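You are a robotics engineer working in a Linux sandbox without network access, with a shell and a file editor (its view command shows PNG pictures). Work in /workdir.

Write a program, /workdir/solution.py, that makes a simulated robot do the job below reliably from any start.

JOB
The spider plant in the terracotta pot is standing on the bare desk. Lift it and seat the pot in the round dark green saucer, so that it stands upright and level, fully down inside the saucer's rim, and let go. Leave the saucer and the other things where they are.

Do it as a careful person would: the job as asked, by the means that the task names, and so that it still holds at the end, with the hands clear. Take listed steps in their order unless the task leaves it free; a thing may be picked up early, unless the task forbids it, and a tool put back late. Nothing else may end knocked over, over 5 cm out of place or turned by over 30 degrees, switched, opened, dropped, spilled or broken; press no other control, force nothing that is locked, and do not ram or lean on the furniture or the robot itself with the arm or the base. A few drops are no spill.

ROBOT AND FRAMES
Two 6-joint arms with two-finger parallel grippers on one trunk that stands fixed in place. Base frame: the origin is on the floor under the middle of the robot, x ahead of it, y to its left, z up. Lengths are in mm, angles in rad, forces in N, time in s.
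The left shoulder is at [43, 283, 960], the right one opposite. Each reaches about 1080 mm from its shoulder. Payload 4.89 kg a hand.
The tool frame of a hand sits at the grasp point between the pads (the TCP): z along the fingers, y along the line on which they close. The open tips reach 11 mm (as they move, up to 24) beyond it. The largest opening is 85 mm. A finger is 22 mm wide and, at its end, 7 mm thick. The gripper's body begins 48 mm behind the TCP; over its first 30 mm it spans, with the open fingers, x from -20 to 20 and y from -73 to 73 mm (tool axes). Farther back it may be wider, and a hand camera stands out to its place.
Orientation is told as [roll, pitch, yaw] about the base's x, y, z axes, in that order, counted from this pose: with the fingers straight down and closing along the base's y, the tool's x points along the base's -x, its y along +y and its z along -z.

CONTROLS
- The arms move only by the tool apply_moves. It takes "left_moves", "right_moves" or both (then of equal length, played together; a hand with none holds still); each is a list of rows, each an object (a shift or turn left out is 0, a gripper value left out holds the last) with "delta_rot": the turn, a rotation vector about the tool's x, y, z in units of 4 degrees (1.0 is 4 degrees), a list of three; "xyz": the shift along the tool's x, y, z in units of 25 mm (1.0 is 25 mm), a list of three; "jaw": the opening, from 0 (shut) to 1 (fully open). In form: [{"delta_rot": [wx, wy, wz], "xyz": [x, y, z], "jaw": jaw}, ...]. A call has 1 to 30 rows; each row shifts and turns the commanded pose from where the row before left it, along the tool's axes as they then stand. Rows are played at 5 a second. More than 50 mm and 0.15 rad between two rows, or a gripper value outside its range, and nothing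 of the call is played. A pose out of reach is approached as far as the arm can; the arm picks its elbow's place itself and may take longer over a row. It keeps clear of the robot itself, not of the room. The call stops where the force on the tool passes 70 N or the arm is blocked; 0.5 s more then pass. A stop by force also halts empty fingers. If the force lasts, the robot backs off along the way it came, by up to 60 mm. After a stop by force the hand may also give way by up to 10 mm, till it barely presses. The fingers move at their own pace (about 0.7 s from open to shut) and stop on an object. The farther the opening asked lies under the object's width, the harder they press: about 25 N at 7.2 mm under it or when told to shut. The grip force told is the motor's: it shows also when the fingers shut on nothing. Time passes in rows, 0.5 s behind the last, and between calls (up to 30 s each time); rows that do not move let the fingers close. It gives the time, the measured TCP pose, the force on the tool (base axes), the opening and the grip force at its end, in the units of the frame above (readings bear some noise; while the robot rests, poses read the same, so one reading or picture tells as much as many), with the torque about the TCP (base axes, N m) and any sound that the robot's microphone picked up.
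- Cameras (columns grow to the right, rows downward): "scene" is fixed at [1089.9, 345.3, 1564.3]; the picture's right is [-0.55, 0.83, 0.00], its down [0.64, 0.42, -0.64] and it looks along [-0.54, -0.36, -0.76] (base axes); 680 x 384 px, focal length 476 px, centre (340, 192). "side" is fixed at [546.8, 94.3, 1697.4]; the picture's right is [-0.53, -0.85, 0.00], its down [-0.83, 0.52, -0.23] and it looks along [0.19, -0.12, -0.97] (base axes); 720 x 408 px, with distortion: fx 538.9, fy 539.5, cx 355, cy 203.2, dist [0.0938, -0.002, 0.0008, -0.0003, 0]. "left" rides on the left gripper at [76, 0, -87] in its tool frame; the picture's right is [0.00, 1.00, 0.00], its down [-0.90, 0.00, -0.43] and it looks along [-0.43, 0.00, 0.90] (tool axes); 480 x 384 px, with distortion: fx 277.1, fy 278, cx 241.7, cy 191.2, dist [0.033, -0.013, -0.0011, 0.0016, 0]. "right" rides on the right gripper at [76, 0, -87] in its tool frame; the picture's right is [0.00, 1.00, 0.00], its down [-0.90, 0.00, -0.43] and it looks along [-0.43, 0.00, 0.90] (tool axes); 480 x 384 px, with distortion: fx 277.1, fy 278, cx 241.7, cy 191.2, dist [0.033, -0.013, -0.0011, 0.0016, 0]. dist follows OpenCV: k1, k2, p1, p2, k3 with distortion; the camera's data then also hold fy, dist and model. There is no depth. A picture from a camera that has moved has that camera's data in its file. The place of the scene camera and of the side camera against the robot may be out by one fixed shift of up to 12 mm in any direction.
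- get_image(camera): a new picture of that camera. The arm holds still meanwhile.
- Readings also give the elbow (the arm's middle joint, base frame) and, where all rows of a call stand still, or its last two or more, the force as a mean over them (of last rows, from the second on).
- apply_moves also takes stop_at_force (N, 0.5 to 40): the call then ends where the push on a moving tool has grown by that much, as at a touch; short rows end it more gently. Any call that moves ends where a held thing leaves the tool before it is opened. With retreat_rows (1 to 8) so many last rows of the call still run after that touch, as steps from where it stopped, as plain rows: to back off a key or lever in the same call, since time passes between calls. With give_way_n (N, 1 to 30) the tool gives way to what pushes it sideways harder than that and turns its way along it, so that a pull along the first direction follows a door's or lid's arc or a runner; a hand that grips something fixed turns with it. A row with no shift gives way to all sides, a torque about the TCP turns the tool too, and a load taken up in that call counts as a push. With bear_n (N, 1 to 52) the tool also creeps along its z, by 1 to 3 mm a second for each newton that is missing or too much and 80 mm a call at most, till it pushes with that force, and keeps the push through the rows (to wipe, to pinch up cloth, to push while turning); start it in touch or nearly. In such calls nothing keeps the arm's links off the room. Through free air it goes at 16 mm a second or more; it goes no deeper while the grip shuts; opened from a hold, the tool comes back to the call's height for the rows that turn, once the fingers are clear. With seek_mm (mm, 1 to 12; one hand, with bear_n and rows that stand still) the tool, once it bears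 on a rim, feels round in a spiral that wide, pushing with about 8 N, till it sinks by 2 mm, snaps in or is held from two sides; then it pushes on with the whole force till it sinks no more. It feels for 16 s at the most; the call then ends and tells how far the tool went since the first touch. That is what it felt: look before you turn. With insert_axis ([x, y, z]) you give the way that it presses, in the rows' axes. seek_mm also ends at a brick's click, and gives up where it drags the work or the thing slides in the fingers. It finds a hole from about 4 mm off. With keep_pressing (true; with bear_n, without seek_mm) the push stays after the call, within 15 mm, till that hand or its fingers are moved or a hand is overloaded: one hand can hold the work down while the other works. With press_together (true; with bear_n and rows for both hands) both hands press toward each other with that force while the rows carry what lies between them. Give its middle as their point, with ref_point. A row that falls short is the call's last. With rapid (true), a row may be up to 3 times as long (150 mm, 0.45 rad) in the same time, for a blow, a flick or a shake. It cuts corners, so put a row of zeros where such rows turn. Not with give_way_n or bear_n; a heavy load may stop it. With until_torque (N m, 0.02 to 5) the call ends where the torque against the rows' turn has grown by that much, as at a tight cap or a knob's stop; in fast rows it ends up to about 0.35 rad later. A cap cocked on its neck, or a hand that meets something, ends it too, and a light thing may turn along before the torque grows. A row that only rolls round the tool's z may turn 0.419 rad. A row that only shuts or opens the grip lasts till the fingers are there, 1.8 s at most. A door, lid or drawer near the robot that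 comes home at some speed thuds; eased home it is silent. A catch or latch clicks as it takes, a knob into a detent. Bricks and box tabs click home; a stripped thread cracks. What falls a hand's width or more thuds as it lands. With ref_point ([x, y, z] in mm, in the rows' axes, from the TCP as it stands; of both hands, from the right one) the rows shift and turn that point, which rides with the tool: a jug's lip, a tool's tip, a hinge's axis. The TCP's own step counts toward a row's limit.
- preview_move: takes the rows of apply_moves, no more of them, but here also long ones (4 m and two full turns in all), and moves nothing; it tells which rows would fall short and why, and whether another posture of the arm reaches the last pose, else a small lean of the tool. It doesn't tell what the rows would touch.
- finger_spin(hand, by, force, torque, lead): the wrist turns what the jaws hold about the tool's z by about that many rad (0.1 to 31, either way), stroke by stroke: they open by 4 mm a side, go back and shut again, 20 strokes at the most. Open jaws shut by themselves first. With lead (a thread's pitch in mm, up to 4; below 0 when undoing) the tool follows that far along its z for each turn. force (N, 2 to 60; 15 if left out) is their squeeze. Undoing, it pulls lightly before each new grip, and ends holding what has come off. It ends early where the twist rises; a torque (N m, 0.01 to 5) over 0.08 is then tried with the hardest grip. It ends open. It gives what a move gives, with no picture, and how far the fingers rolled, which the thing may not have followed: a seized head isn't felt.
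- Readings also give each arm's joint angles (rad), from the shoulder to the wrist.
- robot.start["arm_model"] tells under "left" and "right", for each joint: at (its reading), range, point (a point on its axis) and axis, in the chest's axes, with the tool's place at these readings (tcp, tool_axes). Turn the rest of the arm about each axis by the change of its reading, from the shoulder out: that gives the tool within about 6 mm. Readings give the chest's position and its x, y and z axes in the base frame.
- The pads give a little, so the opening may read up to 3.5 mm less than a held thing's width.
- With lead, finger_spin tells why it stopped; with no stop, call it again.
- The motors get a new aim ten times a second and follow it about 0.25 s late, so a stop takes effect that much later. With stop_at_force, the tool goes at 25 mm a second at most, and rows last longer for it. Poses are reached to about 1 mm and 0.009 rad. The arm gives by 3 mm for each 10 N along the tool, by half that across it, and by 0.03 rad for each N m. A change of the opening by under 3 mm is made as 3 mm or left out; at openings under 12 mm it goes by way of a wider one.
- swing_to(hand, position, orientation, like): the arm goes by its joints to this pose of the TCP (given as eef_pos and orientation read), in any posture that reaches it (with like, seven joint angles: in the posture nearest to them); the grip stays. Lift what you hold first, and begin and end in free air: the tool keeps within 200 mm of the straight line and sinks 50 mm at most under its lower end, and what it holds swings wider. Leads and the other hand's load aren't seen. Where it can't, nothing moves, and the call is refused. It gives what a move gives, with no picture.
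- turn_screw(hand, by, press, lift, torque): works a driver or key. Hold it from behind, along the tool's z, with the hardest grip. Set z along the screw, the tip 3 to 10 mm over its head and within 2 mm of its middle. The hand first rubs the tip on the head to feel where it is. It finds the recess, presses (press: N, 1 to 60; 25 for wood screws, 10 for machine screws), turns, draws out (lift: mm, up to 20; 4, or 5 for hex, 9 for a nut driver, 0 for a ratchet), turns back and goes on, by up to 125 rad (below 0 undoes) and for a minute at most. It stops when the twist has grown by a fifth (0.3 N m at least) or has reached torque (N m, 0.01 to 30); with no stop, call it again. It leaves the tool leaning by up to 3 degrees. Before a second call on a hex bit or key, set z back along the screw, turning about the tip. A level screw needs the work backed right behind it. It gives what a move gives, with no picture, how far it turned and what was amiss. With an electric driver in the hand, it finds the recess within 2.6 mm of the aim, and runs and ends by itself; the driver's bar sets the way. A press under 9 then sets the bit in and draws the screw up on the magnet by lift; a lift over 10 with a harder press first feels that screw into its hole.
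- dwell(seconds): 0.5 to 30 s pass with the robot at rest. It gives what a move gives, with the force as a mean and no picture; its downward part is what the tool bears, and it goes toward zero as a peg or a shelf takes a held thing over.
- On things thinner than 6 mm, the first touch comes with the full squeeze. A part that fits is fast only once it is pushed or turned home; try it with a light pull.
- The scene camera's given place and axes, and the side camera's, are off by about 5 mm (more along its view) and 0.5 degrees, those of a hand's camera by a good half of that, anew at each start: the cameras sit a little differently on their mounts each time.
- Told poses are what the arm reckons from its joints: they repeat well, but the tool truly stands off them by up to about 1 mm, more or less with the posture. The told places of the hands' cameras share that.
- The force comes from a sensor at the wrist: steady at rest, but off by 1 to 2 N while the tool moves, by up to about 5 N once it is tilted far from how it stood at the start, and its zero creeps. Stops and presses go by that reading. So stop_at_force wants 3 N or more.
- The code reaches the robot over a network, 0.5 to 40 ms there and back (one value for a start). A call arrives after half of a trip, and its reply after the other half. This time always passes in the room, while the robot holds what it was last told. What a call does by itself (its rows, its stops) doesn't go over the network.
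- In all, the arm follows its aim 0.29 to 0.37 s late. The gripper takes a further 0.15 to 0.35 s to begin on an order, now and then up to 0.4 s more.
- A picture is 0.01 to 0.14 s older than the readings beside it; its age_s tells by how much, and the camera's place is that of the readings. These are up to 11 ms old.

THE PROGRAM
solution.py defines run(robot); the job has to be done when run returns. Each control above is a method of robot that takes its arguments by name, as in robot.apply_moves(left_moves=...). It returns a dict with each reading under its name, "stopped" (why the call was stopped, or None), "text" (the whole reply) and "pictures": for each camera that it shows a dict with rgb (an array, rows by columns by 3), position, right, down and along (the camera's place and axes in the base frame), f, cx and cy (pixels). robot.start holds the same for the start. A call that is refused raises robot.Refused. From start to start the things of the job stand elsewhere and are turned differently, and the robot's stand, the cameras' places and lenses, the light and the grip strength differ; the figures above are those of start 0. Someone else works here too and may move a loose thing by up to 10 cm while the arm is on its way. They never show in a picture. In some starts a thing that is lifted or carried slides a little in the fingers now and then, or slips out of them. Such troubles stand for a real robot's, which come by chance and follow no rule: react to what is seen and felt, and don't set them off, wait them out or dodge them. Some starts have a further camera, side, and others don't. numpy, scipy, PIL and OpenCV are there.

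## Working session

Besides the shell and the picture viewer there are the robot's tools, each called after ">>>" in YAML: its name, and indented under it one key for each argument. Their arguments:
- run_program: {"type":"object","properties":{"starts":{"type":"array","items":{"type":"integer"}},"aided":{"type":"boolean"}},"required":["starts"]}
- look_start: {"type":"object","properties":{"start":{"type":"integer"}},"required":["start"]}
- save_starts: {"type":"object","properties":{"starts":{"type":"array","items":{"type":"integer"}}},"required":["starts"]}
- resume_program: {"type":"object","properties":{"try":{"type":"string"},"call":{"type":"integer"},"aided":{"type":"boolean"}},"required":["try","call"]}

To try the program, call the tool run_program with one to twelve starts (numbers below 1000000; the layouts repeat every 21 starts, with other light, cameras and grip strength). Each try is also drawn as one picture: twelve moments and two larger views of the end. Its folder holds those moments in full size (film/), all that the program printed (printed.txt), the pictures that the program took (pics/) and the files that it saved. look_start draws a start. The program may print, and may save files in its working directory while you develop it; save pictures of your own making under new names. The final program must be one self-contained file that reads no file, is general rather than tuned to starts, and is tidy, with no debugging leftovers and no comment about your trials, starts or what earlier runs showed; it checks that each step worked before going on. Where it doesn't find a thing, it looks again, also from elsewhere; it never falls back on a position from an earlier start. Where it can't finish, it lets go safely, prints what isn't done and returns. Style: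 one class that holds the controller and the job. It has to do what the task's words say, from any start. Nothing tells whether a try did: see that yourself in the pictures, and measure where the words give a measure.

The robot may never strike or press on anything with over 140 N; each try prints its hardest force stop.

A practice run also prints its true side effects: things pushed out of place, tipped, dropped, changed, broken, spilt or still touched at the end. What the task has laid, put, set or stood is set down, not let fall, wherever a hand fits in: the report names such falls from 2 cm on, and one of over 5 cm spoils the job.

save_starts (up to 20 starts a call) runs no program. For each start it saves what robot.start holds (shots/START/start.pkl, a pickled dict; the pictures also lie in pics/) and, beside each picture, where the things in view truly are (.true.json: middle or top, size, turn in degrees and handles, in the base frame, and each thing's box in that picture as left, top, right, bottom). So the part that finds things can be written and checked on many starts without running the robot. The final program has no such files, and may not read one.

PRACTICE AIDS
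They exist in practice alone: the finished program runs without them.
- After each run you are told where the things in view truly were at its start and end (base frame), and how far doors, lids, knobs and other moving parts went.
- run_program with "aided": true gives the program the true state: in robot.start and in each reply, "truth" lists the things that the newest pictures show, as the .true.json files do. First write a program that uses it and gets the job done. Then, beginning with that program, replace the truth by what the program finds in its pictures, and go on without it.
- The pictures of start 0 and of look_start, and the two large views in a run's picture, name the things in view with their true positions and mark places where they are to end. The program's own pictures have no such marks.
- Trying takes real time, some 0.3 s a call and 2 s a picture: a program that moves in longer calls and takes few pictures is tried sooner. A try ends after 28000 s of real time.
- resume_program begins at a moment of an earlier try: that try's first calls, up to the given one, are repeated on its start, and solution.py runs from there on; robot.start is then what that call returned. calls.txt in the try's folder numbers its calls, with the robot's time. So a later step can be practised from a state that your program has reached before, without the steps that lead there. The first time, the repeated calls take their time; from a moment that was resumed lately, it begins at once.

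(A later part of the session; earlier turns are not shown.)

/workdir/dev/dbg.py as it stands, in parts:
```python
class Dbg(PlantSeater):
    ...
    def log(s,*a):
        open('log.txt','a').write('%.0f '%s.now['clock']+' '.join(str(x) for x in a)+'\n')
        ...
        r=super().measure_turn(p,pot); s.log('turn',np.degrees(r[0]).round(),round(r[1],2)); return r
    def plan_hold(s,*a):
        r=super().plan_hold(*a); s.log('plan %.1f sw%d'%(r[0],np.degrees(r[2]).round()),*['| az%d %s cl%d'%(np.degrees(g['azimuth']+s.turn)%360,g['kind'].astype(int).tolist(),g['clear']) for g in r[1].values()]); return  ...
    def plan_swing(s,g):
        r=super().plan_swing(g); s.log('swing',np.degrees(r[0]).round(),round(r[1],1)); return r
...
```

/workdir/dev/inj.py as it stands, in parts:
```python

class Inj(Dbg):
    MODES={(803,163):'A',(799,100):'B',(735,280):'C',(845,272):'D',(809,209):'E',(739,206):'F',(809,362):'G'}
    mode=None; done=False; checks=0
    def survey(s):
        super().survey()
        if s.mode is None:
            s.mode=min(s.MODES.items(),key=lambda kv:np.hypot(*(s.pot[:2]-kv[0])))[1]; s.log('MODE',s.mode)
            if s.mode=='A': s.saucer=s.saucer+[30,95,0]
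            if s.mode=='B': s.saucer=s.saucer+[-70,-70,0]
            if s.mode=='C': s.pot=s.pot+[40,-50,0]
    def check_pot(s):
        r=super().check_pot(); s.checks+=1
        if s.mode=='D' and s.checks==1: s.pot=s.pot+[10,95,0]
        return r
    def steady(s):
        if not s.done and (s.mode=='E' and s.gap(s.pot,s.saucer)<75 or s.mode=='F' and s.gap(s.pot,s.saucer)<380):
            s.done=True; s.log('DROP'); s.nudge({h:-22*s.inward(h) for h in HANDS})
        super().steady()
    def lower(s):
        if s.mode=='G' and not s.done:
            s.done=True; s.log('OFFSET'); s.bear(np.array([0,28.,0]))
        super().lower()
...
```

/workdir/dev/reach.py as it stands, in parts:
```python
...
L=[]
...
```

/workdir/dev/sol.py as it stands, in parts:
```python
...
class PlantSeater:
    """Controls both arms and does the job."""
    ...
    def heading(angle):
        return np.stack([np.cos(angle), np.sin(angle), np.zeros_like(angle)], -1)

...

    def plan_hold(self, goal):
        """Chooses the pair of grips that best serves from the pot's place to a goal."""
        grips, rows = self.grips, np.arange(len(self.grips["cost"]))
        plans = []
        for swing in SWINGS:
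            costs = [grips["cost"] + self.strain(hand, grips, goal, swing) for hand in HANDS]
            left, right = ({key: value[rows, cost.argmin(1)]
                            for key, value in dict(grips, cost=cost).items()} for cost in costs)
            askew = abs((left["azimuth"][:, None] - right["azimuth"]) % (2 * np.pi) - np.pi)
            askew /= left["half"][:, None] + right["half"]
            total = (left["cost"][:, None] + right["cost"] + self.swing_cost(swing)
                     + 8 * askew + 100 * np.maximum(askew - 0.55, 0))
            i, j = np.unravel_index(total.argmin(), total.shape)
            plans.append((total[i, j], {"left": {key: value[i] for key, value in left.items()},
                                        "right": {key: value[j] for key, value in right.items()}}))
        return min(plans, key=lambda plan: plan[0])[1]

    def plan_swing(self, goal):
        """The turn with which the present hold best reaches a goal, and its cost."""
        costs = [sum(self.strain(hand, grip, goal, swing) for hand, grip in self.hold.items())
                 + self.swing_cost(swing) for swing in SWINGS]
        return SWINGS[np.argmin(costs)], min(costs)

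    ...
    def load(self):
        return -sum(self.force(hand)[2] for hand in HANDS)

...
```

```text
truly, at the end (base frame, mm): spider plant middle [752.0, -255.0, 850.0], turned -68.0 degrees; saucer top [749.0, -255.0, 754.0], turned -87.0 degrees; spider plant leaf twelve middle [745.0, -331.0, 991.0], turned to -0.1 degrees (shut -50.0, open 12.0); spider plant leaf thirteen middle [766.0, -316.0, 973.0], turned to -0.0 degrees (shut -50.0, open 12.0); spider plant leaf ten middle [762.0, -266.0, 1025.0], turned to -0.0 degrees (shut -50.0, open 12.0); spider plant leaf eleven middle [787.0, -255.0, 1021.0], turned to -0.1 degrees (shut -50.0, open 12.0); spider plant leaf seven middle [645.0, -198.0, 963.0], turned to -0.0 degrees (shut -50.0, open 12.0); spider plant leaf fourteen middle [778.0, -317.0, 951.0], turned to -0.0 degrees (shut -50.0, open 12.0); spider plant leaf fifteen middle [692.0, -376.0, 934.0], turned to 0.0 degrees (shut -50.0, open 12.0); spider plant leaf nine middle [667.0, -261.0, 989.0], turned to 0.0 degrees (shut -50.0, open 12.0); spider plant leaf eight middle [659.0, -251.0, 976.0], turned to 0.1 degrees (shut -50.0, open 12.0); spider plant leaf twenty-one middle [765.0, -218.0, 943.0], turned to -0.1 degrees (shut -50.0, open 12.0); spider plant leaf nineteen middle [759.0, -245.0, 954.0], turned to -0.0 degrees (shut -50.0, open 12.0); spider plant leaf twenty middle [779.0, -252.0, 942.0], turned to -0.1 degrees (shut -50.0, open 12.0); spider plant leaf eighteen middle [645.0, -373.0, 896.0], turned to -0.0 degrees (shut -50.0, open 12.0); thin dead leaf middle [665.0, -321.0, 875.0], turned -68.0 degrees
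truly, parts that move: spider plant leaf nine turns from -50 (shut) to 12 (open) degrees: 0.2 at the start, 0 to 0.2 on the way, 0 at the end; spider plant leaf eight turns from -50 (shut) to 12 (open) degrees: 0.4 at the start, 0.1 to 0.4 on the way, 0.1 at the end; spider plant leaf twelve turns from -50 (shut) to 12 (open) degrees: 0.2 at the start, -0.1 to 0.2 on the way, -0.1 at the end; spider plant leaf fifteen turns from -50 (shut) to 12 (open) degrees: 0.3 at the start, 0 to 0.3 on the way, 0 at the end; spider plant leaf ten turns from -50 (shut) to 12 (open) degrees: 0.1 at the start, -0 to 0.1 on the way, -0 at the end; spider plant leaf seven turns from -50 (shut) to 12 (open) degrees: 0.3 at the start, 0 to 0.3 on the way, -0 at the end; spider plant leaf thirteen turns from -50 (shut) to 12 (open) degrees: 0.2 at the start, 0 to 0.2 on the way, -0 at the end; spider plant leaf sixteen turns from -50 (shut) to 12 (open) degrees: 0.3 at the start, 0 to 0.3 on the way, -0 at the end
The pot sits in the saucer.

start 545025: the program ran to its end; ended at 124 s after 119 calls; force stops 0; side effects: none; picture: runs/018_start545025/film.png
truly, at the start (base frame, mm): spider plant middle [863.0, 201.0, 846.0], turned -92.0 degrees; saucer top [862.0, -275.0, 754.0], turned 68.0 degrees; spider plant leaf one middle [663.0, 354.0, 942.0], turned to 0.1 degrees (shut -50.0, open 12.0); spider plant leaf three middle [700.0, 284.0, 887.0], turned to 0.3 degrees (shut -50.0, open 12.0); spider plant leaf two middle [669.0, 331.0, 883.0], turned to 0.3 degrees (shut -50.0, open 12.0); spider plant leaf nine middle [782.0, 229.0, 985.0], turned to 0.2 degrees (shut -50.0, open 12.0); spider plant leaf eight middle [779.0, 242.0, 971.0], turned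 to 0.4 degrees (shut -50.0, open 12.0); long dead leaf middle [750.0, 267.0, 853.0], turned -92.0 degrees; spider plant leaf six middle [704.0, 317.0, 881.0], turned to 0.2 degrees (shut -50.0, open 12.0); spider plant leaf five middle [693.0, 335.0, 878.0], turned to 0.2 degrees (shut -50.0, open 12.0); spider plant leaf four middle [701.0, 324.0, 876.0], turned to 0.3 degrees (shut -50.0, open 12.0); spider plant leaf seven middle [788.0, 296.0, 958.0], turned to 0.3 degrees (shut -50.0, open 12.0); thin dead leaf middle [757.0, 175.0, 871.0], turned -92.0 degrees; spider plant leaf seventeen middle [704.0, 154.0, 881.0], turned to 0.3 degrees (shut -50.0, open 12.0); spider plant leaf sixteen middle [719.0, 161.0, 886.0], turned to 0.3 degrees (shut -50.0, open 12.0); withered leaf end middle [729.0, 246.0, 868.0], turned to -0.0 degrees (shut -60.0, open 60.0)
truly, at the end (base frame, mm): spider plant middle [862.0, -275.0, 850.0], turned -90.0 degrees; spider plant leaf twelve middle [827.0, -344.0, 991.0], turned to -0.1 degrees (shut -50.0, open 12.0); spider plant leaf thirteen middle [853.0, -337.0, 973.0], turned to -0.0 degrees (shut -50.0, open 12.0); spider plant leaf seven middle [784.0, -183.0, 963.0], turned to -0.0 degrees (shut -50.0, open 12.0); spider plant leaf ten middle [868.0, -289.0, 1025.0], turned to -0.0 degrees (shut -50.0, open 12.0); spider plant leaf eleven middle [895.0, -288.0, 1021.0], turned to -0.1 degrees (shut -50.0, open 12.0); spider plant leaf fourteen middle [863.0, -342.0, 951.0], turned to -0.0 degrees (shut -50.0, open 12.0); spider plant leaf nine middle [781.0, -250.0, 989.0], turned to 0.0 degrees (shut -50.0, open 12.0); spider plant leaf eight middle [777.0, -238.0, 976.0], turned to 0.1 degrees (shut -50.0, open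 12.0); spider plant leaf fifteen middle [762.0, -366.0, 934.0], turned to 0.0 degrees (shut -50.0, open 12.0); spider plant leaf twenty-one middle [888.0, -246.0, 943.0], turned to -0.1 degrees (shut -50.0, open 12.0); spider plant leaf nineteen middle [872.0, -269.0, 954.0], turned to -0.0 degrees (shut -50.0, open 12.0); spider plant leaf twenty middle [888.0, -283.0, 942.0], turned to -0.1 degrees (shut -50.0, open 12.0); spider plant leaf one middle [657.0, -130.0, 947.0], turned to -0.1 degrees (shut -50.0, open 12.0); spider plant leaf eighteen middle [719.0, -346.0, 895.0], turned to -0.0 degrees (shut -50.0, open 12.0); thin dead leaf middle [757.0, -305.0, 875.0], turned -90.0 degrees
truly, parts that move: spider plant leaf one turns from -50 (shut) to 12 (open) degrees: 0.1 at the start, -0.1 to 0.1 on the way, -0.1 at the end; spider plant leaf three turns from -50 (shut) to 12 (open) degrees: 0.3 at the start, 0.3 to 0.3 on the way, 0.3 at the end; spider plant leaf two turns from -50 (shut) to 12 (open) degrees: 0.3 at the start, 0.3 to 0.3 on the way, 0.3 at the end; spider plant leaf nine turns from -50 (shut) to 12 (open) degrees: 0.2 at the start, 0 to 0.2 on the way, 0 at the end; spider plant leaf eight turns from -50 (shut) to 12 (open) degrees: 0.4 at the start, 0.1 to 0.4 on the way, 0.1 at the end; spider plant leaf six turns from -50 (shut) to 12 (open) degrees: 0.2 at the start, -0.1 to 0.2 on the way, -0.1 at the end; spider plant leaf five turns from -50 (shut) to 12 (open) degrees: 0.2 at the start, -0.1 to 0.2 on the way, -0.1 at the end; spider plant leaf four turns from -50 (shut) to 12 (open) degrees: 0.3 at the start, 0 to 0.3 on the way, 0 at the end
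The pot sits in the saucer.

start 769349: the program ran to its end; ended at 123 s after 121 calls; force stops 0; side effects: none; picture: runs/018_start769349/film.png
truly, at the start (base frame, mm): spider plant middle [833.0, 319.0, 846.0], turned -88.0 degrees; saucer top [807.0, -171.0, 754.0], turned -144.0 degrees; spider plant leaf one middle [624.0, 459.0, 942.0], turned to 0.1 degrees (shut -50.0, open 12.0); spider plant leaf nine middle [751.0, 342.0, 985.0], turned to 0.2 degrees (shut -50.0, open 12.0); spider plant leaf eight middle [747.0, 355.0, 971.0], turned to 0.4 degrees (shut -50.0, open 12.0); spider plant leaf three middle [666.0, 391.0, 887.0], turned to 0.3 degrees (shut -50.0, open 12.0); spider plant leaf two middle [632.0, 437.0, 883.0], turned to 0.3 degrees (shut -50.0, open 12.0); long dead leaf middle [716.0, 377.0, 853.0], turned -88.0 degrees; spider plant leaf six middle [667.0, 425.0, 881.0], turned to 0.2 degrees (shut -50.0, open 12.0); spider plant leaf seventeen middle [677.0, 262.0, 881.0], turned to 0.3 degrees (shut -50.0, open 12.0); spider plant leaf seven middle [752.0, 410.0, 958.0], turned to 0.3 degrees (shut -50.0, open 12.0); spider plant leaf five middle [655.0, 442.0, 878.0], turned to 0.2 degrees (shut -50.0, open 12.0); spider plant leaf sixteen middle [691.0, 270.0, 886.0], turned to 0.3 degrees (shut -50.0, open 12.0); thin dead leaf middle [728.0, 287.0, 871.0], turned -88.0 degrees; spider plant leaf four middle [663.0, 431.0, 876.0], turned to 0.3 degrees (shut -50.0, open 12.0); spider plant leaf eighteen middle [692.0, 245.0, 891.0], turned to 0.3 degrees (shut -50.0, open 12.0)
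truly, at the end (base frame, mm): spider plant middle [809.0, -174.0, 850.0], turned -87.0 degrees; spider plant leaf twelve middle [777.0, -244.0, 991.0], turned to -0.1 degrees (shut -50.0, open 12.0); spider plant leaf ten middle [815.0, -187.0, 1025.0], turned to -0.0 degrees (shut -50.0, open 12.0); spider plant leaf eleven middle [842.0, -185.0, 1021.0], turned to -0.1 degrees (shut -50.0, open 12.0); spider plant leaf seven middle [725.0, -86.0, 963.0], turned to -0.0 degrees (shut -50.0, open 12.0); spider plant leaf thirteen middle [802.0, -236.0, 973.0], turned to -0.0 degrees (shut -50.0, open 12.0); spider plant leaf nine middle [726.0, -153.0, 989.0], turned to 0.0 degrees (shut -50.0, open 12.0); spider plant leaf eight middle [722.0, -141.0, 976.0], turned to 0.1 degrees (shut -50.0, open 12.0); spider plant leaf fourteen middle [813.0, -241.0, 951.0], turned to -0.0 degrees (shut -50.0, open 12.0); spider plant leaf twenty-one middle [833.0, -143.0, 943.0], turned to -0.1 degrees (shut -50.0, open 12.0); spider plant leaf nineteen middle [818.0, -167.0, 954.0], turned to -0.0 degrees (shut -50.0, open 12.0); spider plant leaf fifteen middle [713.0, -270.0, 934.0], turned to 0.0 degrees (shut -50.0, open 12.0); spider plant leaf twenty middle [835.0, -180.0, 942.0], turned to -0.1 degrees (shut -50.0, open 12.0); spider plant leaf one middle [596.0, -40.0, 947.0], turned to -0.1 degrees (shut -50.0, open 12.0); spider plant leaf eighteen middle [669.0, -252.0, 896.0], turned to -0.0 degrees (shut -50.0, open 12.0); thin dead leaf middle [705.0, -209.0, 875.0], turned -87.0 degrees
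truly, parts that move: spider plant leaf one turns from -50 (shut) to 12 (open) degrees: 0.1 at the start, -0.1 to 0.1 on the way, -0.1 at the end; spider plant leaf nine turns from -50 (shut) to 12 (open) degrees: 0.2 at the start, 0 to 0.2 on the way, 0 at the end; spider plant leaf eight turns from -50 (shut) to 12 (open) degrees: 0.4 at the start, 0.1 to 0.4 on the way, 0.1 at the end; spider plant leaf three turns from -50 (shut) to 12 (open) degrees: 0.3 at the start, 0.3 to 0.3 on the way, 0.3 at the end; spider plant leaf two turns from -50 (shut) to 12 (open) degrees: 0.3 at the start, 0.3 to 0.3 on the way, 0.3 at the end; spider plant leaf six turns from -50 (shut) to 12 (open) degrees: 0.2 at the start, -0.1 to 0.2 on the way, -0.1 at the end; spider plant leaf seventeen turns from -50 (shut) to 12 (open) degrees: 0.3 at the start, 0 to 0.3 on the way, -0 at the end; spider plant leaf seven turns from -50 (shut) to 12 (open) degrees: 0.3 at the start, 0 to 0.3 on the way, -0 at the end
The pot sits in the saucer.

start 161338: the program ran to its end; ended at 117 s after 104 calls; force stops 0; side effects: none; picture: runs/018_start161338/film.png
truly, at the start (base frame, mm): spider plant middle [801.0, 199.0, 846.0], turned -90.0 degrees; saucer top [717.0, -104.0, 754.0], turned 102.0 degrees; spider plant leaf one middle [596.0, 344.0, 942.0], turned to 0.1 degrees (shut -50.0, open 12.0); spider plant leaf seven middle [723.0, 292.0, 958.0], turned to 0.3 degrees (shut -50.0, open 12.0); spider plant leaf five middle [626.0, 327.0, 878.0], turned to 0.2 degrees (shut -50.0, open 12.0); spider plant leaf two middle [603.0, 322.0, 883.0], turned to 0.3 degrees (shut -50.0, open 12.0); spider plant leaf six middle [638.0, 309.0, 881.0],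 turned to 0.2 degrees (shut -50.0, open 12.0); spider plant leaf four middle [634.0, 316.0, 876.0], turned to 0.3 degrees (shut -50.0, open 12.0); spider plant leaf eight middle [716.0, 237.0, 971.0], turned to 0.4 degrees (shut -50.0, open 12.0); long dead leaf middle [686.0, 260.0, 853.0], turned -90.0 degrees; spider plant leaf three middle [635.0, 276.0, 887.0], turned to 0.3 degrees (shut -50.0, open 12.0); spider plant leaf nine middle [720.0, 225.0, 985.0], turned to 0.2 degrees (shut -50.0, open 12.0); withered leaf end middle [666.0, 239.0, 868.0], turned to -0.0 degrees (shut -60.0, open 60.0); spider plant leaf twenty-one middle [827.0, 229.0, 938.0], turned to 0.2 degrees (shut -50.0, open 12.0); spider plant leaf ten middle [807.0, 185.0, 1021.0], turned to 0.1 degrees (shut -50.0, open 12.0); spider plant leaf nineteen middle [811.0, 206.0, 949.0], turned to 0.2 degrees (shut -50.0, open 12.0)
truly, at the end (base frame, mm): spider plant middle [715.0, -105.0, 850.0], turned -89.0 degrees; saucer top [717.0, -104.0, 754.0], turned 102.0 degrees; spider plant leaf twelve middle [681.0, -174.0, 991.0], turned to -0.1 degrees (shut -50.0, open 12.0); spider plant leaf thirteen middle [706.0, -167.0, 973.0], turned to -0.0 degrees (shut -50.0, open 12.0); spider plant leaf ten middle [721.0, -119.0, 1025.0], turned to -0.0 degrees (shut -50.0, open 12.0); spider plant leaf eleven middle [748.0, -117.0, 1021.0], turned to -0.1 degrees (shut -50.0, open 12.0); spider plant leaf fourteen middle [718.0, -172.0, 951.0], turned to -0.0 degrees (shut -50.0, open 12.0); spider plant leaf seven middle [635.0, -14.0, 963.0], turned to -0.0 degrees (shut -50.0, open 12.0); spider plant leaf fifteen middle [616.0, -198.0, 934.0], turned to 0.0 degrees (shut -50.0, open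 12.0); spider plant leaf nine middle [633.0, -81.0, 989.0], turned to 0.0 degrees (shut -50.0, open 12.0); spider plant leaf eight middle [629.0, -69.0, 976.0], turned to 0.1 degrees (shut -50.0, open 12.0); spider plant leaf twenty-one middle [740.0, -75.0, 943.0], turned to -0.1 degrees (shut -50.0, open 12.0); spider plant leaf nineteen middle [725.0, -98.0, 954.0], turned to -0.0 degrees (shut -50.0, open 12.0); spider plant leaf twenty middle [741.0, -112.0, 942.0], turned to -0.1 degrees (shut -50.0, open 12.0); spider plant leaf eighteen middle [573.0, -178.0, 895.0], turned to 0.0 degrees (shut -50.0, open 12.0); thin dead leaf middle [610.0, -137.0, 875.0], turned -89.0 degrees
truly, parts that move: spider plant leaf one turns from -50 (shut) to 12 (open) degrees: 0.1 at the start, 0.1 to 0.1 on the way, 0.1 at the end; spider plant leaf seven turns from -50 (shut) to 12 (open) degrees: 0.3 at the start, 0 to 0.3 on the way, -0 at the end; spider plant leaf five turns from -50 (shut) to 12 (open) degrees: 0.2 at the start, 0.2 to 0.2 on the way, 0.2 at the end; spider plant leaf two turns from -50 (shut) to 12 (open) degrees: 0.3 at the start, 0.3 to 0.3 on the way, 0.3 at the end; spider plant leaf six turns from -50 (shut) to 12 (open) degrees: 0.2 at the start, 0.2 to 0.2 on the way, 0.2 at the end; spider plant leaf four turns from -50 (shut) to 12 (open) degrees: 0.3 at the start, 0.3 to 0.3 on the way, 0.3 at the end; spider plant leaf eight turns from -50 (shut) to 12 (open) degrees: 0.4 at the start, 0.1 to 0.4 on the way, 0.1 at the end; spider plant leaf three turns from -50 (shut) to 12 (open) degrees: 0.3 at the start, 0.3 to 0.3 on the way, 0.3 at the end
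The pot sits in the saucer.

start 810890: the program ran to its end; ended at 118 s after 102 calls; force stops 0; side effects: none; picture: runs/018_start810890/film.png
truly, at the start (base frame, mm): spider plant middle [901.0, 149.0, 846.0], turned -90.0 degrees; saucer top [868.0, -135.0, 754.0], turned 95.0 degrees; spider plant leaf one middle [696.0, 294.0, 942.0], turned to 0.1 degrees (shut -50.0, open 12.0); spider plant leaf two middle [703.0, 272.0, 883.0], turned to 0.3 degrees (shut -50.0, open 12.0); spider plant leaf seven middle [823.0, 242.0, 958.0], turned to 0.3 degrees (shut -50.0, open 12.0); spider plant leaf five middle [726.0, 277.0, 878.0], turned to 0.2 degrees (shut -50.0, open 12.0); spider plant leaf six middle [738.0, 259.0, 881.0], turned to 0.2 degrees (shut -50.0, open 12.0); spider plant leaf three middle [735.0, 226.0, 887.0], turned to 0.3 degrees (shut -50.0, open 12.0); spider plant leaf four middle [734.0, 266.0, 876.0], turned to 0.3 degrees (shut -50.0, open 12.0); spider plant leaf eight middle [816.0, 187.0, 971.0], turned to 0.4 degrees (shut -50.0, open 12.0); spider plant leaf nine middle [820.0, 175.0, 985.0], turned to 0.2 degrees (shut -50.0, open 12.0); long dead leaf middle [786.0, 210.0, 853.0], turned -90.0 degrees; withered leaf end middle [766.0, 189.0, 868.0], turned to -0.0 degrees (shut -60.0, open 60.0); thin dead leaf middle [796.0, 119.0, 871.0], turned -90.0 degrees; spider plant leaf sixteen middle [758.0, 104.0, 886.0], turned to 0.3 degrees (shut -50.0, open 12.0); spider plant leaf seventeen middle [744.0, 96.0, 881.0], turned to 0.3 degrees (shut -50.0, open 12.0)
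truly, at the end (base frame, mm): spider plant middle [868.0, -135.0, 850.0], turned -88.0 degrees; spider plant leaf twelve middle [835.0, -205.0, 991.0], turned to -0.1 degrees (shut -50.0, open 12.0); spider plant leaf thirteen middle [860.0, -197.0, 973.0], turned to -0.0 degrees (shut -50.0, open 12.0); spider plant leaf ten middle [874.0, -149.0, 1025.0], turned to -0.0 degrees (shut -50.0, open 12.0); spider plant leaf seven middle [787.0, -45.0, 963.0], turned to -0.0 degrees (shut -50.0, open 12.0); spider plant leaf eleven middle [901.0, -148.0, 1021.0], turned to -0.1 degrees (shut -50.0, open 12.0); spider plant leaf fourteen middle [871.0, -203.0, 951.0], turned to -0.0 degrees (shut -50.0, open 12.0); spider plant leaf nine middle [786.0, -113.0, 989.0], turned to 0.0 degrees (shut -50.0, open 12.0); spider plant leaf eight middle [782.0, -100.0, 976.0], turned to 0.1 degrees (shut -50.0, open 12.0); spider plant leaf fifteen middle [770.0, -229.0, 934.0], turned to 0.0 degrees (shut -50.0, open 12.0); spider plant leaf twenty-one middle [893.0, -105.0, 943.0], turned to -0.1 degrees (shut -50.0, open 12.0); spider plant leaf nineteen middle [878.0, -129.0, 954.0], turned to -0.0 degrees (shut -50.0, open 12.0); spider plant leaf twenty middle [894.0, -143.0, 942.0], turned to -0.1 degrees (shut -50.0, open 12.0); spider plant leaf one middle [659.0, 4.0, 947.0], turned to -0.1 degrees (shut -50.0, open 12.0); spider plant leaf eighteen middle [727.0, -210.0, 895.0], turned to 0.0 degrees (shut -50.0, open 12.0); long dead leaf middle [752.0, -78.0, 858.0], turned -88.0 degrees
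truly, parts that move: spider plant leaf one turns from -50 (shut) to 12 (open) degrees: 0.1 at the start, -0.1 to 0.1 on the way, -0.1 at the end; spider plant leaf two turns from -50 (shut) to 12 (open) degrees: 0.3 at the start, 0.3 to 0.3 on the way, 0.3 at the end; spider plant leaf seven turns from -50 (shut) to 12 (open) degrees: 0.3 at the start, 0 to 0.3 on the way, -0 at the end; spider plant leaf five turns from -50 (shut) to 12 (open) degrees: 0.2 at the start, -0.1 to 0.2 on the way, -0.1 at the end; spider plant leaf six turns from -50 (shut) to 12 (open) degrees: 0.2 at the start, -0.1 to 0.2 on the way, -0.1 at the end; spider plant leaf three turns from -50 (shut) to 12 (open) degrees: 0.3 at the start, 0.3 to 0.3 on the way, 0.3 at the end; spider plant leaf four turns from -50 (shut) to 12 (open) degrees: 0.3 at the start, 0 to 0.3 on the way, 0 at the end; spider plant leaf eight turns from -50 (shut) to 12 (open) degrees: 0.4 at the start, 0.1 to 0.4 on the way, 0.1 at the end
The pot sits in the saucer.

start 364160: the program ran to its end; ended at 122 s after 124 calls; force stops 0; side effects: none; picture: runs/018_start364160/film.png
truly, at the start (base frame, mm): spider plant middle [733.0, 191.0, 846.0], turned -90.0 degrees; saucer top [761.0, -335.0, 754.0], turned 171.0 degrees; spider plant leaf nine middle [652.0, 216.0, 985.0], turned to 0.2 degrees (shut -50.0, open 12.0); spider plant leaf twelve middle [697.0, 122.0, 987.0], turned to 0.2 degrees (shut -50.0, open 12.0); spider plant leaf eight middle [648.0, 229.0, 971.0], turned to 0.4 degrees (shut -50.0, open 12.0); spider plant leaf ten middle [738.0, 176.0, 1021.0], turned to 0.1 degrees (shut -50.0, open 12.0); spider plant leaf thirteen middle [723.0, 129.0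, 969.0], turned to 0.2 degrees (shut -50.0, open 12.0); spider plant leaf fifteen middle [632.0, 100.0, 930.0], turned to 0.3 degrees (shut -50.0, open 12.0); spider plant leaf eleven middle [765.0, 177.0, 1016.0], turned to 0.1 degrees (shut -50.0, open 12.0); thin dead leaf middle [627.0, 161.0, 871.0], turned -90.0 degrees; spider plant leaf fourteen middle [734.0, 123.0, 947.0], turned to 0.2 degrees (shut -50.0, open 12.0); spider plant leaf seven middle [655.0, 283.0, 958.0], turned to 0.3 degrees (shut -50.0, open 12.0); spider plant leaf nineteen middle [743.0, 197.0, 949.0], turned to 0.2 degrees (shut -50.0, open 12.0); spider plant leaf eighteen middle [589.0, 121.0, 891.0], turned to 0.3 degrees (shut -50.0, open 12.0); spider plant leaf sixteen middle [590.0, 146.0, 886.0], turned to 0.3 degrees (shut -50.0, open 12.0); spider plant leaf seventeen middle [575.0, 138.0, 881.0], turned to 0.3 degrees (shut -50.0, open 12.0)
truly, at the end (base frame, mm): spider plant middle [761.0, -336.0, 850.0], turned -88.0 degrees; spider plant leaf twelve middle [728.0, -406.0, 991.0], turned to -0.1 degrees (shut -50.0, open 12.0); spider plant leaf thirteen middle [753.0, -398.0, 973.0], turned to -0.0 degrees (shut -50.0, open 12.0); spider plant leaf ten middle [767.0, -350.0, 1025.0], turned to -0.0 degrees (shut -50.0, open 12.0); spider plant leaf eleven middle [794.0, -348.0, 1021.0], turned to -0.1 degrees (shut -50.0, open 12.0); spider plant leaf fourteen middle [764.0, -403.0, 951.0], turned to -0.0 degrees (shut -50.0, open 12.0); spider plant leaf seven middle [679.0, -246.0, 963.0], turned to -0.0 degrees (shut -50.0, open 12.0); spider plant leaf fifteen middle [663.0, -430.0, 934.0], turned to 0.0 degrees (shut -50.0, open 12.0); spider plant leaf nine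 middle [679.0, -313.0, 989.0], turned to 0.0 degrees (shut -50.0, open 12.0); spider plant leaf twenty-one middle [786.0, -306.0, 943.0], turned to -0.1 degrees (shut -50.0, open 12.0); spider plant leaf eight middle [675.0, -301.0, 976.0], turned to 0.1 degrees (shut -50.0, open 12.0); spider plant leaf nineteen middle [770.0, -329.0, 954.0], turned to -0.0 degrees (shut -50.0, open 12.0); spider plant leaf twenty middle [787.0, -343.0, 942.0], turned to -0.1 degrees (shut -50.0, open 12.0); spider plant leaf eighteen middle [620.0, -411.0, 896.0], turned to -0.0 degrees (shut -50.0, open 12.0); thin dead leaf middle [657.0, -369.0, 875.0], turned -88.0 degrees; spider plant leaf sixteen middle [619.0, -386.0, 890.0], turned to -0.0 degrees (shut -50.0, open 12.0)
truly, parts that move: spider plant leaf nine turns from -50 (shut) to 12 (open) degrees: 0.2 at the start, 0 to 0.2 on the way, 0 at the end; spider plant leaf twelve turns from -50 (shut) to 12 (open) degrees: 0.2 at the start, -0.1 to 0.2 on the way, -0.1 at the end; spider plant leaf eight turns from -50 (shut) to 12 (open) degrees: 0.4 at the start, 0.1 to 0.4 on the way, 0.1 at the end; spider plant leaf ten turns from -50 (shut) to 12 (open) degrees: 0.1 at the start, -0 to 0.1 on the way, -0 at the end; spider plant leaf thirteen turns from -50 (shut) to 12 (open) degrees: 0.2 at the start, 0 to 0.2 on the way, -0 at the end; spider plant leaf fifteen turns from -50 (shut) to 12 (open) degrees: 0.3 at the start, 0 to 0.3 on the way, 0 at the end; spider plant leaf eleven turns from -50 (shut) to 12 (open) degrees: 0.1 at the start, -0.1 to 0.1 on the way, -0.1 at the end; spider plant leaf fourteen turns from -50 (shut) to 12 (open) degrees: 0.2 at the start, 0 to 0.2 on the way, -0 at the end
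The pot sits in the saucer.
```

```bash
cd /workdir/runs; ls 018_start92361 018_start92361/film | head -40; for d in 017_* 018_*; do echo -n "$d side:$(ls $d/pics | grep -c 'side.*png') attempts:$(grep -c Attempt $d/printed.txt); "; done; echo; cd ../shots; for d in *; do ls $d/pics | grep -q side || echo -n "noside $d; "; done; echo; cd ..; grep -h "held" runs/015_*/log.txt | awk '{print}' | sed -n '1,12p'
```

```text
018_start92361:
calls.txt
film
film.png
pics
printed.txt
solution.py

018_start92361/film:
00_0s.png
01_9s.png
02_20s.png
03_27s.png
04_44s.png
05_59s.png
06_70s.png
07_80s.png
08_91s.png
09_96s.png
10_109s.png
11_118s.png
017_start363742 side:4 attempts:0; 017_start372555 side:4 attempts:0; 017_start514434 side:4 attempts:0; 017_start60911 side:4 attempts:0; 017_start661815 side:4 attempts:0; 017_start750460 side:5 attempts:0; 017_start878275 side:3 attempts:0; 017_start914153 side:4 attempts:0; 017_start918358 side:4 attempts:0; 017_start971248 side:3 attempts:0; 018_start161338 side:4 attempts:0; 018_start176805 side:4 attempts:0; 018_start236864 side:4 attempts:0; 018_start360349 side:4 attempts:0; 018_start364160 side:4 attempts:0; 018_start532673 side:4 attempts:0; 018_start545025 side:4 attempts:0; 018_start666549 side:4 attempts:0; 018_start769349 side:4 attempts:0; 018_start810890 side:4 attempts:0; 018_start92361 side:4 attempts:0; 

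64 held [801. 244. 753.] [-1.4 -0.4] 1.33 bel [801. 249. 750.] true [802.0, 249.0, 846.0] (750.0, 0, 1.0)
66 held [801. 249. 794.] [0.1 0.2] 1.35 bel [802. 249. 794.] true [802.0, 250.0, 890.0] (793.0, 0, 1.0)
68 held [797. 197. 794.] [0.  0.3] 1.35 bel [798. 197. 794.] true [799.0, 197.0, 890.0] (794.0, 0, 1.0)
69 held [793. 145. 794.] [0.  0.3] 1.36 bel [794. 145. 794.] true [795.0, 145.0, 890.0] (794.0, 0, 1.0)
71 held [789.  92. 795.] [-0.2  0.5] 1.33 bel [790.  93. 794.] true [791.0, 93.0, 890.0] (793.0, 1, 1.0)
73 held [784.  41. 795.] [-0.1  0.6] 1.39 bel [785.  41. 795.] true [786.0, 41.0, 890.0] (793.0, 1, 1.0)
74 held [780. -11. 794.] [0.1 0.8] 1.38 bel [782. -11. 794.] true [783.0, -11.0, 889.0] (792.0, 1, 1.0)
76 held [776. -64. 794.] [-0.3  0.8] 1.38 bel [778. -64. 794.] true [779.0, -64.0, 890.0] (792.0, 1, 1.0)
78 held [ 773. -114.  793.] [-0.1  0.8] 1.38 bel [ 775. -115.  794.] true [776.0, -115.0, 889.0] (792.0, 1, 1.0)
80 held [ 769. -165.  794.] [-0.1  0.8] 1.38 bel [ 770. -165.  794.] true [771.0, -165.0, 890.0] (792.0, 1, 1.0)
82 held [ 765. -215.  794.] [-0.1  0.9] 1.38 bel [ 767. -215.  794.] true [768.0, -215.0, 890.0] (792.0, 1, 1.0)
83 held [ 762. -264.  794.] [-0.1  0.8] 1.37 bel [ 763. -265.  794.] true [764.0, -265.0, 890.0] (792.0, 1, 1.0)
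```

```bash
cd /workdir/dev; cat > t8.py <<'EOF'
import pickle,types,numpy as np,sys
from sol import *
from reach import L
r=types.SimpleNamespace(start=pickle.load(open('../shots/0/start.pkl','rb')),Refused=KeyError)
S=PlantSeater(r)
for i in range(21):
    c,s,yaw=L[i]
    S.pot=np.array([c[0],c[1],750.]);sa=np.array([s[0],s[1],750.]);S.turn=np.radians(yaw+90)
    S.weight=None
    S.hold=h0=S.plan_hold(sa)
    out=[]
    for a in range(0,360,45):
        g=sa+100*S.heading(np.radians(a))
        S.weight=20;S.hold=h0;p=S.pot.copy();S.pot=p+[0,0,46]
        c0=S.plan_swing(g)[1];c1=c0
        if c0>=60:
            S.weight=None;S.pot=p;S.hold=S.plan_hold(g);S.weight=20;S.pot=p+[0,0,46];c1=S.plan_swing(g)[1]
        S.pot=p
        out.append('ok' if c0<60 else 're' if c1<60 else 'X%d'%c1)
    print(i,sa[:2],out,flush=True)
EOF
timeout 550 python3 t8.py
```

```text
0 [803. -44.] ['ok', 'ok', 'ok', 'ok', 'ok', 'ok', 'ok', 'ok']
1 [722. -45.] ['ok', 'ok', 'ok', 'ok', 'ok', 'ok', 'ok', 'ok']
2 [824. -78.] ['ok', 'ok', 'ok', 'ok', 'ok', 'ok', 'ok', 'ok']
3 [818. -55.] ['ok', 'ok', 'ok', 'ok', 'ok', 'ok', 'ok', 'ok']
4 [ 858. -306.] ['re', 'ok', 'ok', 'ok', 'ok', 'ok', 're', 're']
5 [ 763. -315.] ['re', 'ok', 'ok', 'ok', 'ok', 'ok', 'ok', 're']
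6 [ 778. -392.] ['re', 'ok', 'ok', 'ok', 'ok', 'ok', 're', 're']
7 [ 757. -445.] ['re', 'ok', 'ok', 'ok', 'ok', 'ok', 're', 're']
8 [ 771. -286.] ['ok', 'ok', 'ok', 'ok', 'ok', 'ok', 'ok', 're']
9 [ 809. -282.] ['re', 'ok', 'ok', 'ok', 'ok', 'ok', 'ok', 're']
10 [ 749. -255.] ['ok', 'ok', 'ok', 'ok', 'ok', 'ok', 'ok', 'ok']
11 [ 769. -220.] ['ok', 'ok', 'ok', 'ok', 'ok', 'ok', 'ok', 'ok']
12 [ 862. -275.] ['re', 'ok', 'ok', 'ok', 'ok', 'ok', 're', 're']
13 [ 799. -309.] ['re', 'ok', 'ok', 'ok', 'ok', 'ok', 'ok', 're']
14 [ 807. -171.] ['ok', 'ok', 'ok', 'ok', 'ok', 'ok', 'ok', 'ok']
15 [ 848. -444.] ['X166', 'ok', 'ok', 'ok', 'ok', 'ok', 'X158', 'X277']
16 [ 717. -104.] ['ok', 'ok', 'ok', 'ok', 'ok', 'ok', 'ok', 'ok']
17 [ 868. -135.] ['re', 'ok', 'ok', 'ok', 'ok', 'ok', 'ok', 're']
18 [804. -36.] ['ok', 'ok', 'ok', 'ok', 'ok', 'ok', 'ok', 'ok']
19 [ 737. -359.] ['re', 'ok', 'ok', 'ok', 'ok', 'ok', 're', 're']
20 [ 761. -335.] ['re', 'ok', 'ok', 'ok', 'ok', 'ok', 're', 're']
```

```bash
cd /workdir/dev; python3 - <<'EOF'
s=open('dbg.py').read()
import re
a=s[s.index("    def plan_hold"):s.index("    def plan_swing")]
s=s.replace(a,'''    def plan_hold(s,*a):
        r=super().plan_hold(*a); s.log('plan',*['| az%d op%d c%.1f'%(np.degrees(g['azimuth']+s.turn)%360,g['opening'],g['cost']) for g in r.values()]); return r
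''')
open('dbg.py','w').write(s)
open('inj2.py','w').write('''

class Inj(Dbg):
    first=True
    def __init__(s,robot):
        super().__init__(robot); s.fixed_cameras=['scene']
    def survey(s):
        super().survey()
        if s.first:
            s.first=False; s.saucer=s.saucer+[-70,70,0]
def run(robot):
    Inj(robot).run()
''')
EOF
cp sol.py final.py; cat sol.py dbg.py inj2.py > ../solution.py; md5sum final.py ../runs/018_start92361/solution.py
```

```text
c555da75679fd59df46224b80191afb1  final.py
c555da75679fd59df46224b80191afb1  ../runs/018_start92361/solution.py
```

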